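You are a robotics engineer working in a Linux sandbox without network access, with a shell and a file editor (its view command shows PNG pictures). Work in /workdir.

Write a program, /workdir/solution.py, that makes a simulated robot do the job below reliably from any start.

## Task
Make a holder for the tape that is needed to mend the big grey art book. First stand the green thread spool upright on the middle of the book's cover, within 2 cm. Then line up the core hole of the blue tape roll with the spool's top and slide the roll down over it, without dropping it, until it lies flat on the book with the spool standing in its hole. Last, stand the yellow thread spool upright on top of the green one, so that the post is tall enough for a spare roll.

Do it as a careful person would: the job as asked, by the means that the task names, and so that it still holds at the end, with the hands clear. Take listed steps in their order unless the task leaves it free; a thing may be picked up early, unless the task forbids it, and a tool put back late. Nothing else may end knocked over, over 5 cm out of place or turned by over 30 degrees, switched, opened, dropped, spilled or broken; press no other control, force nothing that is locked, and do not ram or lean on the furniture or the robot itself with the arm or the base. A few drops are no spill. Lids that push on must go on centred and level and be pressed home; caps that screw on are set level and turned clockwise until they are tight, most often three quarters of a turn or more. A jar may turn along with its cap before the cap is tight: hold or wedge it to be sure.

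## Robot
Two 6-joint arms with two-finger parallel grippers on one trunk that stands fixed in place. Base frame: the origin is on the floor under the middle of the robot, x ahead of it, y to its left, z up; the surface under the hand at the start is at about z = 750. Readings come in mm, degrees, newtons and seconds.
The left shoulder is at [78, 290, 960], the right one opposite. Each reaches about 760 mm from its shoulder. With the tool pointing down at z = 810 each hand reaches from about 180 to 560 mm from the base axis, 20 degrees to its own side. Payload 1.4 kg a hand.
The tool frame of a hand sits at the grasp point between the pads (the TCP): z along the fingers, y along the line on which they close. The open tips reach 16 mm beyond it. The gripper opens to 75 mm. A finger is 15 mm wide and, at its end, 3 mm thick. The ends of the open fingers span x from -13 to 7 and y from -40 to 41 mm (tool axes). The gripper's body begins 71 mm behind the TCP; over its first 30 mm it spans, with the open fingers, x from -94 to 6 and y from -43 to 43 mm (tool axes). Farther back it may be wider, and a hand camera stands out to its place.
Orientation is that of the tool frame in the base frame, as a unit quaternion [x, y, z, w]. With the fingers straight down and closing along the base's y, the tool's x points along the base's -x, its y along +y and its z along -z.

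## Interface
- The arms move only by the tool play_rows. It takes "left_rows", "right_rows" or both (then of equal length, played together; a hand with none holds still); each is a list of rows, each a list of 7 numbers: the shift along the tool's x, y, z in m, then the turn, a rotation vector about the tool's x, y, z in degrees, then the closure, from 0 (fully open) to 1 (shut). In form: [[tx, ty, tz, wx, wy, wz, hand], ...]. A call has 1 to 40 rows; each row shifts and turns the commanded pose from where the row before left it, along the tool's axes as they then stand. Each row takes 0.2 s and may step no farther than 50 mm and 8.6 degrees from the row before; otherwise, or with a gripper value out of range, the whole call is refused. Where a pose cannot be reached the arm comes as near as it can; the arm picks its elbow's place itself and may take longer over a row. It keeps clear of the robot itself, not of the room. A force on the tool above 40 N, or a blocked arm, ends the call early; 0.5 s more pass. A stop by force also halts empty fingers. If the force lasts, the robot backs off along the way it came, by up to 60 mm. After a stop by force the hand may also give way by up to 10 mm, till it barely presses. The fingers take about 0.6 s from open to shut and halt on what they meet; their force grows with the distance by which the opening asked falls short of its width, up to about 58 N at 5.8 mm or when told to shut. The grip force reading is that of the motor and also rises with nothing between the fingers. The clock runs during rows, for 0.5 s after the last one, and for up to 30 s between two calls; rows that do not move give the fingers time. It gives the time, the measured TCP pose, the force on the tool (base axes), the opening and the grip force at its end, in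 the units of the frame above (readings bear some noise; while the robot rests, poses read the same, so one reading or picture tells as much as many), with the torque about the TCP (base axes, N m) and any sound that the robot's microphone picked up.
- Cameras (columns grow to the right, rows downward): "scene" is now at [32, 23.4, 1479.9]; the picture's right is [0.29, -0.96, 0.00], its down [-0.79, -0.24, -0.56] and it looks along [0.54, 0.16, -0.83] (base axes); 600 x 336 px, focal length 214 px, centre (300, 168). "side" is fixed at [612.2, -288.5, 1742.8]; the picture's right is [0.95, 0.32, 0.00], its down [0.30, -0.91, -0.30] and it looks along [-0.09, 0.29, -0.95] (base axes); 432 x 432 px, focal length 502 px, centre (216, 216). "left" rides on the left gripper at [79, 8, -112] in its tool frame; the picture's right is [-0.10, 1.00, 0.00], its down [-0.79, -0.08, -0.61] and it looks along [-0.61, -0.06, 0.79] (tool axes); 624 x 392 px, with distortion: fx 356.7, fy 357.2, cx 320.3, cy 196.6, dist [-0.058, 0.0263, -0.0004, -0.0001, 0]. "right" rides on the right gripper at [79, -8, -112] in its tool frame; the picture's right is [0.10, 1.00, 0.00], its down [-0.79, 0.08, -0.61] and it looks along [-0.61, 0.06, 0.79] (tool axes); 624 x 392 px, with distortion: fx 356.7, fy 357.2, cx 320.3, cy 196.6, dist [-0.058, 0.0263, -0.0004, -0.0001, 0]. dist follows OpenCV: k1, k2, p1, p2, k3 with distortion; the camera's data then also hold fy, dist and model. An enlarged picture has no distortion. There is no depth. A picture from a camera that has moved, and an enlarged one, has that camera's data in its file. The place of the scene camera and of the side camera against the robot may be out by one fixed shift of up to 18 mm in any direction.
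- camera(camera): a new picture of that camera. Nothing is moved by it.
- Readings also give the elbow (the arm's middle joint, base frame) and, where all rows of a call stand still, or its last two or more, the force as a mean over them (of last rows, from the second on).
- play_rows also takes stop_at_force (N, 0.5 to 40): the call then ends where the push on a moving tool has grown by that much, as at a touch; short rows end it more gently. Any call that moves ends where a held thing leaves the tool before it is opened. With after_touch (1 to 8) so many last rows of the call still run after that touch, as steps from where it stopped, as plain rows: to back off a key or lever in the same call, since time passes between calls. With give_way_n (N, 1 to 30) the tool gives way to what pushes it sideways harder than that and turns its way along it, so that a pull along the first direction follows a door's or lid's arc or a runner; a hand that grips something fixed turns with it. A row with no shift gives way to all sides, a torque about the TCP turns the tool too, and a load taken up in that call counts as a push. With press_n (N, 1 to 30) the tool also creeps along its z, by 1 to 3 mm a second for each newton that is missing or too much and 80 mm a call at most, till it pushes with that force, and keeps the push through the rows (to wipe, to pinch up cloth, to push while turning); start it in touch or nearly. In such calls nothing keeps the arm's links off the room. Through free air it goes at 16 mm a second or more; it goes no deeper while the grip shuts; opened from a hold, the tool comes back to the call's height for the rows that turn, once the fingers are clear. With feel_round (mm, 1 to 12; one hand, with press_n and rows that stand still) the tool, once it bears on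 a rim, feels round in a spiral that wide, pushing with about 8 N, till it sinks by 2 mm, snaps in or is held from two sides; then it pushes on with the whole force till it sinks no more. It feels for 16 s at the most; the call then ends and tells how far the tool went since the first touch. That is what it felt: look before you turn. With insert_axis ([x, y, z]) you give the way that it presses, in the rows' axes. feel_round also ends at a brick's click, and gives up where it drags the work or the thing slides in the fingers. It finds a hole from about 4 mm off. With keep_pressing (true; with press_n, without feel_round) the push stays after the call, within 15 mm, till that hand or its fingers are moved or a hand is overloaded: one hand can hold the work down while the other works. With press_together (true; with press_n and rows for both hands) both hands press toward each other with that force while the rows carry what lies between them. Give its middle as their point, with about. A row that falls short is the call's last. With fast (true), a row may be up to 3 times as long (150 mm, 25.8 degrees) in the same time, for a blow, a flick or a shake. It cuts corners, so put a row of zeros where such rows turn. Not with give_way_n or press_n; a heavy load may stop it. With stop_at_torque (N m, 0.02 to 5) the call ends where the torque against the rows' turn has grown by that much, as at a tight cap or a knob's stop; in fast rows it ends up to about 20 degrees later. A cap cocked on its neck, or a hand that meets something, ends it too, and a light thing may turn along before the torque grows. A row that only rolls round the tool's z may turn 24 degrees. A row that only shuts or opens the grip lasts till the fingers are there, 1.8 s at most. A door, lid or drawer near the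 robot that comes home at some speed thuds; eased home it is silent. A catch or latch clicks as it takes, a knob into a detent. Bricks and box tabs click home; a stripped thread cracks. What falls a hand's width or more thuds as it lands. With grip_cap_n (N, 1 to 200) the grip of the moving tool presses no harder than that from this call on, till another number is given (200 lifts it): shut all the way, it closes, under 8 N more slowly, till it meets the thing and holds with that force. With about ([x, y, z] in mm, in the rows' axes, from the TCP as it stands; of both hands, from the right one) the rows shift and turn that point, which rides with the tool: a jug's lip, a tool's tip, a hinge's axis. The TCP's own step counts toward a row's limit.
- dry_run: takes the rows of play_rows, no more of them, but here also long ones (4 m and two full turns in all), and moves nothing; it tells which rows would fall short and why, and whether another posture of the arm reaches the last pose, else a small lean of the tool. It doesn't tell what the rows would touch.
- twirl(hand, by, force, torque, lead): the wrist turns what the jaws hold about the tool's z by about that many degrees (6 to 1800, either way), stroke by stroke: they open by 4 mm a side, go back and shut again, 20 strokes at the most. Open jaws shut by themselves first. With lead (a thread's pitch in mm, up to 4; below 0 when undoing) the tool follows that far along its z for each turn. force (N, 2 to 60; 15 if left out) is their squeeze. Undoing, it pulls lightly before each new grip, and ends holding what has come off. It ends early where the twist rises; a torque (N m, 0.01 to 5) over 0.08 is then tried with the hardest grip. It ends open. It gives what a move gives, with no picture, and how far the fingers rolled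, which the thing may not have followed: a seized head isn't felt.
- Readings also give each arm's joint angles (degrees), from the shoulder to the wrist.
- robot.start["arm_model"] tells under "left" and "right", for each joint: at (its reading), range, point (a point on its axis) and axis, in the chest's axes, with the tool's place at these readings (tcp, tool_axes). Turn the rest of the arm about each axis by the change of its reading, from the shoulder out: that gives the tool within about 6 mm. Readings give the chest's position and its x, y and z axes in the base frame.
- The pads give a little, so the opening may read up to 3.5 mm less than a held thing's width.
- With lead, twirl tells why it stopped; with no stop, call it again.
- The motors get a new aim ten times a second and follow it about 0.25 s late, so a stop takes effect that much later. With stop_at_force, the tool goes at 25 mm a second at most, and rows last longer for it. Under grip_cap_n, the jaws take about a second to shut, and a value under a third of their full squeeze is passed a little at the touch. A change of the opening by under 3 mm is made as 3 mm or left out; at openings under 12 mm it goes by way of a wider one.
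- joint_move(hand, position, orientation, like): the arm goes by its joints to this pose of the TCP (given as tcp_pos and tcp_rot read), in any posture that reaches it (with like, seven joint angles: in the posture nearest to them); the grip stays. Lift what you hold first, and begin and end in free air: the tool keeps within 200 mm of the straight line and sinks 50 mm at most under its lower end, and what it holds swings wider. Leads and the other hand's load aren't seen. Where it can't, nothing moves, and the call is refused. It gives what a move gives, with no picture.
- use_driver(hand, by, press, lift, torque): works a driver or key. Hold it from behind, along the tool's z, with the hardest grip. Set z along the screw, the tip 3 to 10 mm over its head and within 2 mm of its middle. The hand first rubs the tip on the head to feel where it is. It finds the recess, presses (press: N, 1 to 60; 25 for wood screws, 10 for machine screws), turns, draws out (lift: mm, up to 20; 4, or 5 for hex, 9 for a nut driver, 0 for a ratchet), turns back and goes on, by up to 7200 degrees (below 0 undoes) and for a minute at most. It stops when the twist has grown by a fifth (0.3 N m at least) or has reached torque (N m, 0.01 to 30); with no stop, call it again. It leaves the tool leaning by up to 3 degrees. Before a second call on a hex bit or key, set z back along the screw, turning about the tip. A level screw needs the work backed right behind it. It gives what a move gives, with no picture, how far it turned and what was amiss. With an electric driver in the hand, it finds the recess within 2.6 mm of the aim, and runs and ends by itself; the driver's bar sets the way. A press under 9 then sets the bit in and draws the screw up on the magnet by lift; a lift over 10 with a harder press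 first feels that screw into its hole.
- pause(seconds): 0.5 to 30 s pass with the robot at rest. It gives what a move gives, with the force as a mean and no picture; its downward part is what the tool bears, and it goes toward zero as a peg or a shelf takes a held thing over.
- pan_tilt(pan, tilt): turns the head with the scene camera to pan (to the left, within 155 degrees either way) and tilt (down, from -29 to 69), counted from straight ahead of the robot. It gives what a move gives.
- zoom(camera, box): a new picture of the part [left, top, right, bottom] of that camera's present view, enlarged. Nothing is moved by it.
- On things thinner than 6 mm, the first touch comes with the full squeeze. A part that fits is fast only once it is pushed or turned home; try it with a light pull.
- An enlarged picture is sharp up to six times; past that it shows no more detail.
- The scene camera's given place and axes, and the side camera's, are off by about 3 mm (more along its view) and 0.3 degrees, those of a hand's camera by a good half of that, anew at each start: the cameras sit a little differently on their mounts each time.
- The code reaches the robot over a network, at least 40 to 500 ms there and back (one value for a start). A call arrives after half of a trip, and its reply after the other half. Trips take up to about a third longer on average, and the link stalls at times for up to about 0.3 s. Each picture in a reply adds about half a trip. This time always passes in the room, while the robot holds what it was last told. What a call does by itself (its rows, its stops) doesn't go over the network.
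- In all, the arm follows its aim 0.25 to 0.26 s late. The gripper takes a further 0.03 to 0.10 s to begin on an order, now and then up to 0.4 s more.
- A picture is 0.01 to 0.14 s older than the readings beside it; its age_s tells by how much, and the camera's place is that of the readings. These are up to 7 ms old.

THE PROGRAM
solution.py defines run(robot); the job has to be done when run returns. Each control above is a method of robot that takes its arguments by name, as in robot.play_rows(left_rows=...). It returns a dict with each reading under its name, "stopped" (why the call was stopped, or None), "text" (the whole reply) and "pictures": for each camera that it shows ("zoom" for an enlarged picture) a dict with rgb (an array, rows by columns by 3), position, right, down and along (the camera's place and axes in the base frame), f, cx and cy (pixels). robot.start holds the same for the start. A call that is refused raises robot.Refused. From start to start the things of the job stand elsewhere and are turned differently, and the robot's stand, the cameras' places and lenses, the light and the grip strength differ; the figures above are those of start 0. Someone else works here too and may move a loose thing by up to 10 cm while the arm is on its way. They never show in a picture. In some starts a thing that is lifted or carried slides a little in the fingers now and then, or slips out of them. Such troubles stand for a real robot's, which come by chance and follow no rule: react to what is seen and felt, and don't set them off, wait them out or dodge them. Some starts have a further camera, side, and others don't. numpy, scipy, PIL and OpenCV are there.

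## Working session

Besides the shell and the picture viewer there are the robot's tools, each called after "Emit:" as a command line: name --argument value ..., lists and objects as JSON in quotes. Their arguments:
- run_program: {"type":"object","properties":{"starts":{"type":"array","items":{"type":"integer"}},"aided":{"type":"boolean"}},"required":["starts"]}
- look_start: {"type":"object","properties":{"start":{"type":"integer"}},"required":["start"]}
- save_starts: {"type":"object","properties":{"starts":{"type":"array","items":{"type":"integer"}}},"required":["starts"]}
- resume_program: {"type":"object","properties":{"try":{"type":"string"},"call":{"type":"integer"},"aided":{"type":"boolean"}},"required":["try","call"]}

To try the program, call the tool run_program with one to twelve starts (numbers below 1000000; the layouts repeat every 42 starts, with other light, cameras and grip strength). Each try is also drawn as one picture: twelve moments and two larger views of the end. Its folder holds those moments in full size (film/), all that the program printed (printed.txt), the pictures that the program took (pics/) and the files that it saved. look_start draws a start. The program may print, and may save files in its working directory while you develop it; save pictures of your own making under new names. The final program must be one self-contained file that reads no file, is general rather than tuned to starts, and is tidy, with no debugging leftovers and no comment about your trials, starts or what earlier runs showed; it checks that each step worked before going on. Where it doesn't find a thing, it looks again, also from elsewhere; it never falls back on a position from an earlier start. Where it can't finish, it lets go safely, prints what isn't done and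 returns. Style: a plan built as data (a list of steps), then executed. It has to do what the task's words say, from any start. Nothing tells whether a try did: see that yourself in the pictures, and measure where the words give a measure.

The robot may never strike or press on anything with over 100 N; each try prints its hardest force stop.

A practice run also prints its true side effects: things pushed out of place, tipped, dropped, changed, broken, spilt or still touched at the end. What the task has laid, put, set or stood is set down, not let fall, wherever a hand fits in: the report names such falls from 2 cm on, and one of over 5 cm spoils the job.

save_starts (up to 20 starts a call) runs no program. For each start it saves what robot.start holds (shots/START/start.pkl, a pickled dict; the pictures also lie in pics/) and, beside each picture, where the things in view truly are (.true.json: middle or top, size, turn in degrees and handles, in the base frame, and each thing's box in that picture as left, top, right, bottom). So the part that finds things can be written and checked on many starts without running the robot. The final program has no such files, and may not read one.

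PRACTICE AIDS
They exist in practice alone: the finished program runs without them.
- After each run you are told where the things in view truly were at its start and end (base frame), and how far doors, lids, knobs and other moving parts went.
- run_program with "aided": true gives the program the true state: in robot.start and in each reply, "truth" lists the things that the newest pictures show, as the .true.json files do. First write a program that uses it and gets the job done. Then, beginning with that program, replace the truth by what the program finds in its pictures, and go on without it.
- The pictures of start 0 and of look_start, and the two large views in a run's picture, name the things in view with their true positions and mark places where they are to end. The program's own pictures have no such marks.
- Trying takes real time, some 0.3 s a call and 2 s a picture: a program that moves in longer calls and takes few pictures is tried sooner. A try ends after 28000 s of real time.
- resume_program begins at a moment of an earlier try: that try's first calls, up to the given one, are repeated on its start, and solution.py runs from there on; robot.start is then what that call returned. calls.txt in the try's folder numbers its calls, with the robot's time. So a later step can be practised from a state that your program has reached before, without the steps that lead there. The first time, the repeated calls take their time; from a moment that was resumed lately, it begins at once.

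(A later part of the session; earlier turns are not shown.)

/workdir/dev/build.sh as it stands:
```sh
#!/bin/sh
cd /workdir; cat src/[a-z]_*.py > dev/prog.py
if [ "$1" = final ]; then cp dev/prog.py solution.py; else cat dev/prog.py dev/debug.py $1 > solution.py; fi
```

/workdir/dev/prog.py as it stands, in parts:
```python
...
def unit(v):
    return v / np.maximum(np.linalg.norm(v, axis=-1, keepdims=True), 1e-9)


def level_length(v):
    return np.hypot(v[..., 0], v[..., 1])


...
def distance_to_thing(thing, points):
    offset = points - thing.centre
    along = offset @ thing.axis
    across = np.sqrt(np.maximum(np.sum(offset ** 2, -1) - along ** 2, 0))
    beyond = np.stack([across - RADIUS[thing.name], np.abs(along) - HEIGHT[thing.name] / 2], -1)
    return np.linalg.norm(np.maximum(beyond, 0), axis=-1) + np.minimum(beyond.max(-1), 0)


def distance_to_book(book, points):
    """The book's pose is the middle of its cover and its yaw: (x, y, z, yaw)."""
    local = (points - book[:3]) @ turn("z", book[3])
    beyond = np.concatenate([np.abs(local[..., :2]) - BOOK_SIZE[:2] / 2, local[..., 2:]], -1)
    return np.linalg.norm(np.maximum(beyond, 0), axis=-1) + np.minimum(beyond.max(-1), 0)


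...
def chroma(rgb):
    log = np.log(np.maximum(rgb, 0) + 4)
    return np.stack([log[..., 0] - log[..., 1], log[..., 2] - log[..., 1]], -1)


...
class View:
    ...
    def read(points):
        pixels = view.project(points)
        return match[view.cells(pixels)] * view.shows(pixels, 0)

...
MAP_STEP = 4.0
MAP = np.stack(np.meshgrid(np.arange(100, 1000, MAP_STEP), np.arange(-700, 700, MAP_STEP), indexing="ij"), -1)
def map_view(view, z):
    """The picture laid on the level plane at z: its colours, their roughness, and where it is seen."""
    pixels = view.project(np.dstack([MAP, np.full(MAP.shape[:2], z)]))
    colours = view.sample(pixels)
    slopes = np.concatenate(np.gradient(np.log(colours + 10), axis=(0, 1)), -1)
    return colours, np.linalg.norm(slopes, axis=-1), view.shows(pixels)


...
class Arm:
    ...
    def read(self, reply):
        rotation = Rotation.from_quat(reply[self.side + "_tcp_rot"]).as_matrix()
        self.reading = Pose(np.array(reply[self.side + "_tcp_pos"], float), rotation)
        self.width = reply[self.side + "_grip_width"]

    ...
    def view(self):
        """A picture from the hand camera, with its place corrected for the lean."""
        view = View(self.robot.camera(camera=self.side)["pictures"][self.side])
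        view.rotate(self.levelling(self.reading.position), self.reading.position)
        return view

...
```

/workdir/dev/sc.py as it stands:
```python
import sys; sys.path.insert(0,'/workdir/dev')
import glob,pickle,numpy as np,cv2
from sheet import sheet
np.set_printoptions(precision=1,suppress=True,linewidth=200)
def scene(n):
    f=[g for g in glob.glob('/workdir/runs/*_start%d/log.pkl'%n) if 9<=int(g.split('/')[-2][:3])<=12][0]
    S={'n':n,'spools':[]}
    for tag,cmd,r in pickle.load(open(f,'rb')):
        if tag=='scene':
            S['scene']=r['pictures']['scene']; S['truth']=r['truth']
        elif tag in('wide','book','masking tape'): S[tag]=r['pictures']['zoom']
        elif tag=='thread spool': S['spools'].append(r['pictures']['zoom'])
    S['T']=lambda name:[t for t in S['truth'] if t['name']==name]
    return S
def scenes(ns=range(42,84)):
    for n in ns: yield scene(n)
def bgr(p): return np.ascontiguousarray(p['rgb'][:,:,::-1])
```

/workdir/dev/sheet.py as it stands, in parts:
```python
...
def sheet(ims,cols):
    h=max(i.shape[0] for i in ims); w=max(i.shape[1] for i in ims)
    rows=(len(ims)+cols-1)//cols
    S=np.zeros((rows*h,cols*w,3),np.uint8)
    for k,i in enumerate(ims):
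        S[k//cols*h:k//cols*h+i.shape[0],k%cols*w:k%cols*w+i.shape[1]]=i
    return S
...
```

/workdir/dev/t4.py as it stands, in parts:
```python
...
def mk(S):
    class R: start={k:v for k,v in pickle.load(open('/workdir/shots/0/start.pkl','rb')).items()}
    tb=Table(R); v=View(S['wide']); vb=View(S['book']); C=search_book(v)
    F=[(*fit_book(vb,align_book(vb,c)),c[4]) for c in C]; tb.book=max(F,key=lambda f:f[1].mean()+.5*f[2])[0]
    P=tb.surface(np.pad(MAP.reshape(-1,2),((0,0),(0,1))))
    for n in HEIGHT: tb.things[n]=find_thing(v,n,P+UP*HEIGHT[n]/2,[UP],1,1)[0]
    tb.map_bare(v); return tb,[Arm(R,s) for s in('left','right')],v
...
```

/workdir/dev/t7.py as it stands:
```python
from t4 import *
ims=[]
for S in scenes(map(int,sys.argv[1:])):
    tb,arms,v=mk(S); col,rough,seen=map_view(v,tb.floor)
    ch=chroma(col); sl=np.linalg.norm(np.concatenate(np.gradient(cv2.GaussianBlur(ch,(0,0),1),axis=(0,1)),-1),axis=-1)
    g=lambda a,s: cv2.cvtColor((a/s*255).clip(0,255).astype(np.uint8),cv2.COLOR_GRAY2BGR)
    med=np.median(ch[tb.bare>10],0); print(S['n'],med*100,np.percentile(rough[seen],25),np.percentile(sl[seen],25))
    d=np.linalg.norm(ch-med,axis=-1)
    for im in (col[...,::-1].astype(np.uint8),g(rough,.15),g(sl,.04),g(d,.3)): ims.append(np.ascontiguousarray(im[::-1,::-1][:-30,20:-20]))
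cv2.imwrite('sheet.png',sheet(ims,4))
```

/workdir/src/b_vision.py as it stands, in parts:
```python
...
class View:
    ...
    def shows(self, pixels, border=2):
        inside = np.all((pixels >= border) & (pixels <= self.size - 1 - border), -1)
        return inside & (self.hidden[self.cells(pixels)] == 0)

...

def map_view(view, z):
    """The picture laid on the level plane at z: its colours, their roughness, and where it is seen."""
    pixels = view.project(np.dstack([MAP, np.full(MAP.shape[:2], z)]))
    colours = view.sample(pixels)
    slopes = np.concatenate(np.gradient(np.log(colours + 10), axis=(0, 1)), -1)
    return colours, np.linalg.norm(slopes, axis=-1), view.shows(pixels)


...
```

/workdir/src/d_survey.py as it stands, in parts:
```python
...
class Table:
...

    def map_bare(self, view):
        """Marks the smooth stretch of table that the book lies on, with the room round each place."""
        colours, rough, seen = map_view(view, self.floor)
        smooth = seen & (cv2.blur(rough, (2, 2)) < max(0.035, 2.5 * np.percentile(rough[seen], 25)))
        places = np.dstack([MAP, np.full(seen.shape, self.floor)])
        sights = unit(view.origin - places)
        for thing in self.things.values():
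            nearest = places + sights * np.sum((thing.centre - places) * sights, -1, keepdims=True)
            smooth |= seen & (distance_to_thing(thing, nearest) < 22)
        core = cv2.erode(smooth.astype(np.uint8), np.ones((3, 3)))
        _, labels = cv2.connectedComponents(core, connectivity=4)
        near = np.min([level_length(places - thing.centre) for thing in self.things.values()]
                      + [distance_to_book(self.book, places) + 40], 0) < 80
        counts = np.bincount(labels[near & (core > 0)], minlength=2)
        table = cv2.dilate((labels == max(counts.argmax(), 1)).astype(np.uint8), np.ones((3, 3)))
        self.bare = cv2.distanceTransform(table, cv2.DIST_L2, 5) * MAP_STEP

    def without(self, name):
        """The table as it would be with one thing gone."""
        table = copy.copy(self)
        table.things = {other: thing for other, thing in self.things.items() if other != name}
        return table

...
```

View /workdir/dev/sheet.png

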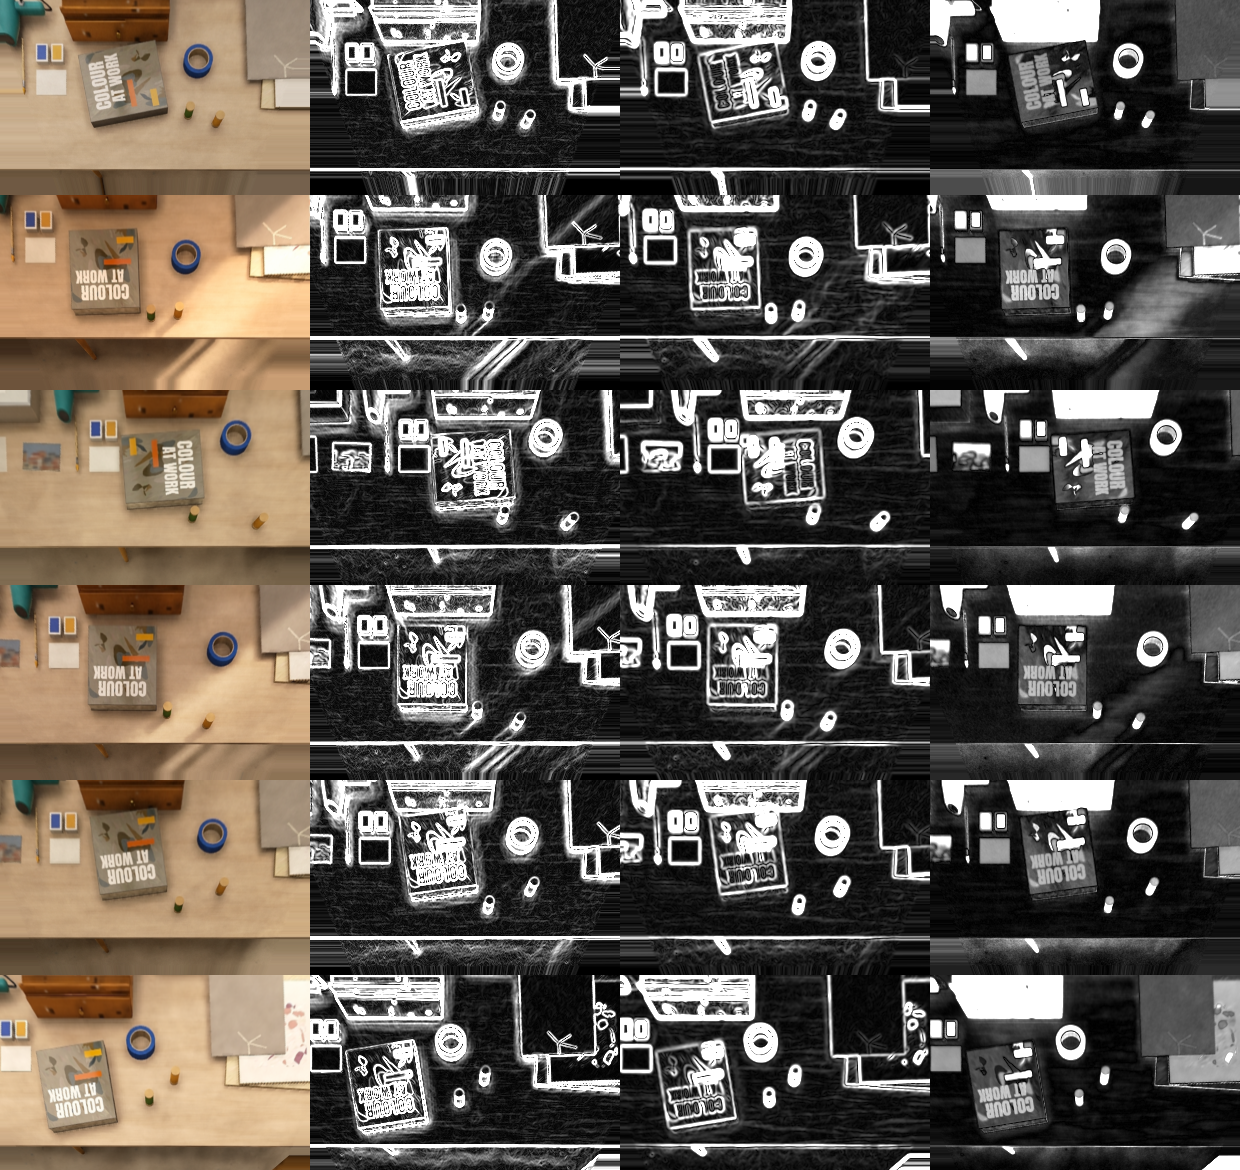

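```bash
cd /workdir; python3 - <<'E'
import re
p='src/d_survey.py'; s=open(p).read()
a=s.index('    def map_bare'); b=s.index('    def without')
s=s[:a]+'''    def map_bare(self, view):
        """Marks the plain stretch of table that the book lies on, with the room round each place."""
        colours, rough, seen = map_view(view, self.floor)
        tints = np.gradient(cv2.GaussianBlur(chroma(colours), (0, 0), 1), axis=(0, 1))
        plain = seen & (rough < 0.14) & (np.linalg.norm(np.concatenate(tints, -1), axis=-1) < 0.017)
        places = np.dstack([MAP, np.full(seen.shape, self.floor)])
        sights = unit(view.origin - places)
        for thing in self.things.values():
            nearest = places + sights * np.sum((thing.centre - places) * sights, -1, keepdims=True)
            plain |= seen & (distance_to_thing(thing, nearest) < 22)
        from_book = distance_to_book(self.book, places)
        core = cv2.erode(plain.astype(np.uint8), np.ones((3, 3)))
        _, labels = cv2.connectedComponents(core, connectivity=4)
        near = np.min([level_length(places - thing.centre) for thing in self.things.values()] + [from_book + 20], 0) < 90
        counts = np.bincount(labels[near & (core > 0) & (from_book > 0)], minlength=2)
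        table = cv2.dilate((labels == max(counts.argmax(), 1)).astype(np.uint8), np.ones((3, 3))) | (from_book < 14)
        table = cv2.morphologyEx(table, cv2.MORPH_CLOSE, np.ones((3, 3)))
        self.bare = cv2.distanceTransform(table, cv2.DIST_L2, 5) * MAP_STEP

'''+s[b:]
open(p,'w').write(s)
E
cd dev; ./build.sh; time python3 t4.py
```

```text
0 | gL c1 p49 d381 | tR c7 p45 d452> tL c2 p48 d312 | yL c1 p53 d408 1s
1 | gL c2 p53 d462 | tHR c14 p50 d491> tR c6 p45 d452> tL c2 p45 d360 | yR c5 p41 d308> yL c1 p49 d297 2s
2 | gL c1 p49 d455 | tR c12 p48 d511> tL c2 p45 d384 | yR c4 p41 d439> yL c0 p49 d296 2s
3 | gL c2 p49 d451 | yR c1 p41 d363> tHR c18 p50 d496> tR c10 p45 d447> tL c4 p45 d461 | yL c1 p53 d355 3s
4 | gL c1 p41 d441 | tHR c18 p50 d491> tR c10 p45 d445> tL c5 p48 d451 | yL c0 p41 d448 3s
5 | gL c2 p49 d472 | tR c12 p48 d507> tL c2 p45 d340 | yR c4 p41 d384> yL c0 p45 d302 2s
6 | gR c4 p53 d371 | tR c6 p45 d376> tL c2 p45 d289 | yL c1 p53 d450 1s
7 | gL c3 p53 d485 | tR c15 p48 d509> tL c2 p45 d403 | yR c4 p41 d402> yL c0 p45 d311 2s
8 | gR c2 p53 d275 | tR c3 p48 d461 | yR c2 p53 d262 0s
9 | gR c3 p53 d267 | tHR c18 p58 d494> tR c6 p48 d444 | yR c4 p53 d231 1s
10 | gL c0 p36 d400 | tR c3 p48 d452 | yL c0 p41 d450 0s
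11 | gL c1 p49 d460 | tR c8 p48 d471> tL c2 p48 d303 | yL c4 p53 d492 1s
12 | gL c1 p49 d440 | tR c9 p48 d486> tL c2 p45 d331 | yL c3 p53 d479 2s
13 | gL c7 p53 d456 | yR c0 p45 d439> tHR c26 p58 d493> tR c14 p45 d446> tL c9 p51 d280 | yL c8 p56 d312 5s
14 | gL c2 p53 d312 | tR c10 p48 d485> tL c3 p48 d354 | yR c6 p41 d389> yL c2 p53 d311 1s
15 | gL c4 p53 d483 | tHR c13 p50 d486> tR c6 p45 d447> tL c2 p45 d392 | yR c4 p41 d396> yL c0 p41 d351 2s
16 | gR c0 p45 d175 | tR c4 p48 d479 | yR c0 p49 d221 0s
17 | gR c20 p53 d477> gL c8 p53 d321 | tR c17 p48 d486> tL c10 p51 d345 | yL c11 p56 d480 7s
18 | gR c0 p45 d222 | tR c2 p45 d269 | yR c0 p49 d131 0s
19 | gR c8 p45 d456> gL c2 p53 d397 | tR c10 p45 d462> tL c3 p48 d448 | yL c6 p53 d504 2s
20 | gL c2 p45 d425 | tR c10 p48 d494> tL c2 p45 d417 | yL c1 p53 d453 2s
21 | gR c15 p56 d506> gL c0 p41 d345 | tHR c14 p50 d485> tR c7 p45 d449> tL c2 p45 d348 | yL c0 p45 d440 3s
22 | gL c0 p41 d322 | tHL c18 p58 d507> tL c2 p45 d450 | yL c0 p45 d448 1s
23 | gL c3 p53 d396 | tHR c20 p54 d474> tR c10 p45 d453> tL c5 p48 d354 | yR c8 p41 d355> yL c3 p53 d312 3s
24 | gL c3 p53 d477 | tR c6 p45 d448> tL c2 p45 d322 | yL c0 p41 d450 1s
25 | gR c9 p53 d492> gL c1 p49 d325 | tHR c17 p54 d498> tR c7 p45 d449> tL c2 p48 d423 | yR c5 p41 d416> yL c1 p53 d312 3s
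26 | gL c8 p53 d320 | tHR c24 p54 d478> tR c15 p45 d451> tL c10 p51 d370 | yL c9 p56 d460 5s
27 | gL c0 p45 d438 | tR c10 p48 d493> tL c2 p45 d382 | yL c1 p49 d460 2s
28 | gL c2 p53 d462 | tR c13 p48 d508> tL c2 p48 d366 | yR c5 p41 d403> yL c1 p53 d284 2s
29 | gL c0 p41 d394 | tR c7 p48 d456> tL c2 p45 d369 | yL c0 p41 d425 1s
30 | gL c0 p45 d434 | tR c6 p45 d460> tL c2 p45 d331 | yR c4 p41 d294> yL c0 p49 d297 1s
31 | gL c0 p45 d446 | tHR c17 p54 d483> tR c6 p45 d449> tL c2 p45 d399 | yR c4 p41 d447> yL c0 p41 d369 2s
32 | gL c2 p45 d460 | tR c13 p51 d507 | yL c1 p49 d456 1s
33 | gL c0 p41 d374 | tHL c10 p50 d498> tL c2 p45 d452 | yL c1 p53 d458 1s
34 | gR c5 p53 d326 | tHR c15 p50 d493> tR c7 p48 d439 | yR c5 p41 d431> yL c1 p49 d409 2s
35 | gR c6 p53 d214 | tHR c24 p58 d511> tR c9 p51 d452 | yR c7 p56 d305 3s
36 | gR c0 p36 d382 | tHR c16 p58 d501> tR c2 p45 d452 | yR c0 p41 d437 1s
37 | gR c0 p45 d221 | tR c2 p45 d246 | yR c0 p45 d145 0s
38 | gL c0 p41 d425 | tR c8 p48 d481> tL c2 p45 d306 | yL c4 p53 d490 1s
39 | gL c5 p53 d472 | NONE | yR c10 p41 d345> yL c5 p56 d450 1s
40 | gL c1 p41 d325 | tL c4 p48 d482 | yL c0 p45 d418 0s
41 | gL c3 p53 d469 | tR c7 p45 d438> tL c3 p48 d304 | yL c4 p53 d490 1s
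real	1m43.052s
user	1m42.009s
sys	0m1.208s
```

View /workdir/dev/sheet.png

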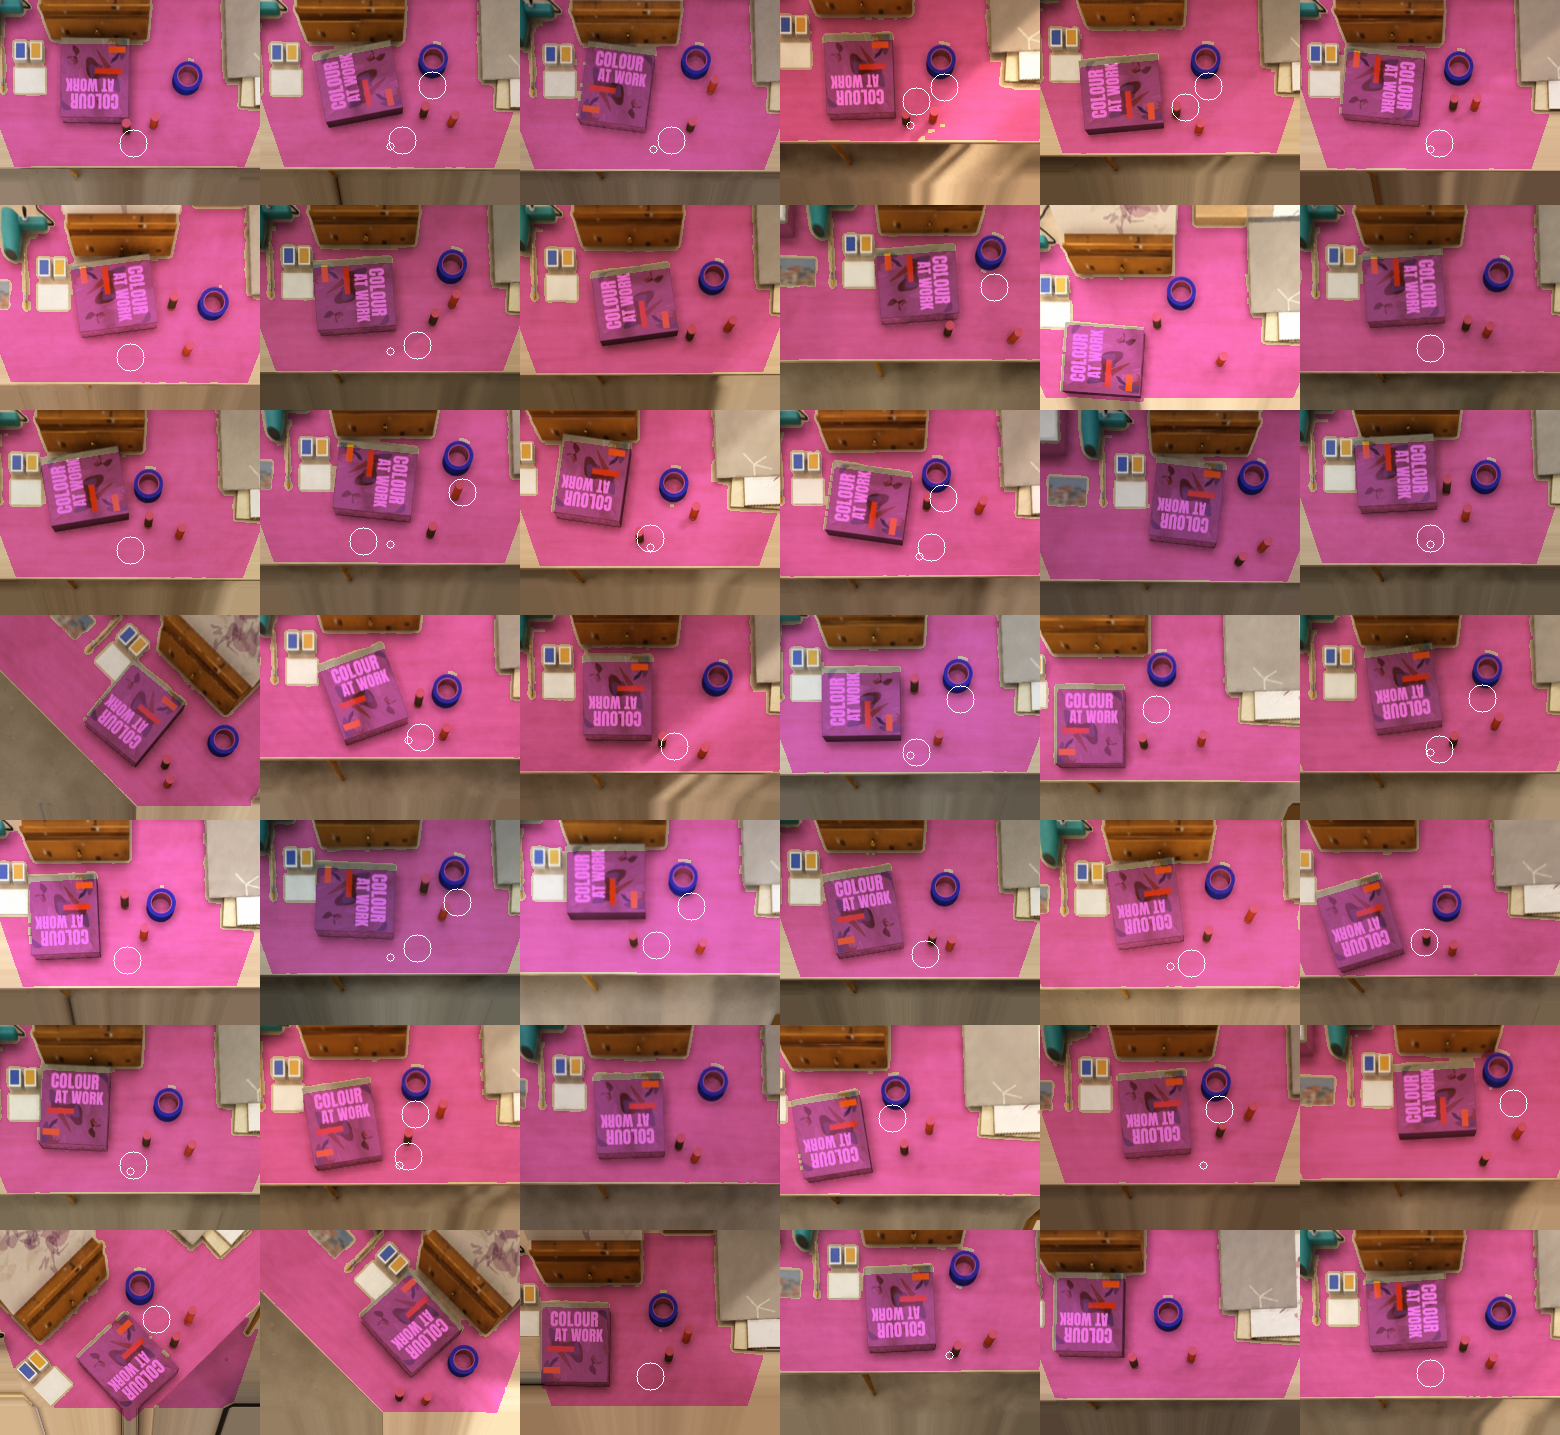

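```bash
cd /workdir/dev; python3 t7.py 78 60 80 79 
```

```text
78 [ 16.7 -25. ] 0.014273612 0.0035111627
60 [ 17.1 -22.7] 0.0131455725 0.0029772674
80 [ 23.2 -28.1] 0.013317229 0.0026027162
79 [ 18.7 -24.9] 0.01305536 0.0026531327
```

View /workdir/dev/sheet.png

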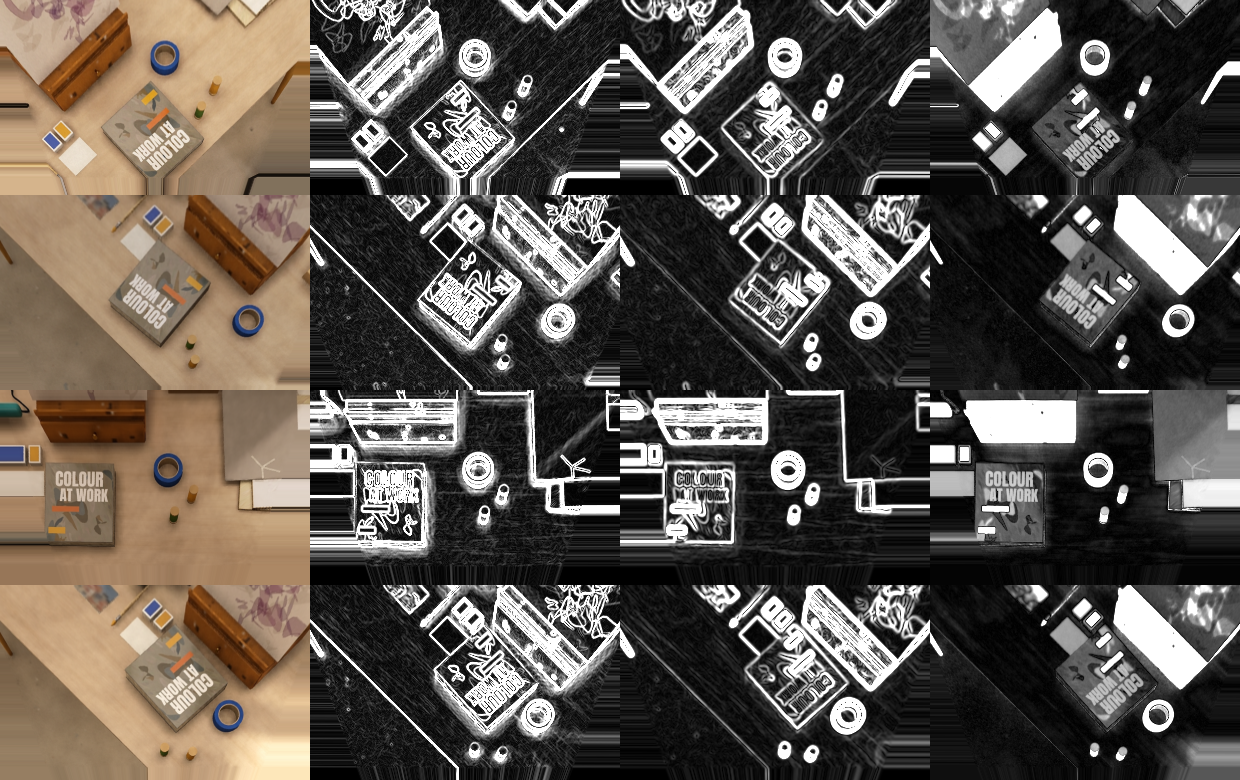

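```bash
cd /workdir; python3 - <<'E'
p='src/d_survey.py'; s=open(p).read()
s=s.replace('''        tints = np.gradient(cv2.GaussianBlur(chroma(colours), (0, 0), 1), axis=(0, 1))
        plain = seen & (rough < 0.14) & (np.linalg.norm(np.concatenate(tints, -1), axis=-1) < 0.017)
''','''        shadows = steepness(cv2.GaussianBlur(np.log(colours + 10), (0, 0), 2))
        plain = seen & (rough - shadows < 0.035) & (steepness(cv2.GaussianBlur(chroma(colours), (0, 0), 1)) < 0.017)
''')
s=s.replace('''        table = cv2.morphologyEx(table, cv2.MORPH_CLOSE, np.ones((3, 3)))''','''        table = cv2.morphologyEx(table, cv2.MORPH_CLOSE, np.ones((4, 4)))''')
open(p,'w').write(s)
p='src/b_vision.py'; s=open(p).read()
s=s.replace('''def map_view(view, z):''','''def steepness(image):
    return np.linalg.norm(np.concatenate(np.gradient(image, axis=(0, 1)), -1), axis=-1)


def map_view(view, z):''')
s=s.replace('''    slopes = np.concatenate(np.gradient(np.log(colours + 10), axis=(0, 1)), -1)
    return colours, np.linalg.norm(slopes, axis=-1), view.shows(pixels)''','''    return colours, steepness(np.log(colours + 10)), view.shows(pixels)''')
open(p,'w').write(s)
E
cd dev; ./build.sh; cat > t8.py <<'E'
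from t4 import *
ims=[]
for S in scenes():
    tb,arms,v=mk(S); col,_,_=map_view(v,tb.floor); im=col[...,::-1].astype(np.uint8).copy(); im[tb.bare>0,1]//=2
    ims.append(np.ascontiguousarray(im[::-1,::-1][:-20,45:-45]))
cv2.imwrite('sheet.png',sheet(ims,6))
E
python3 t8.py
```

```text
(no output)
```

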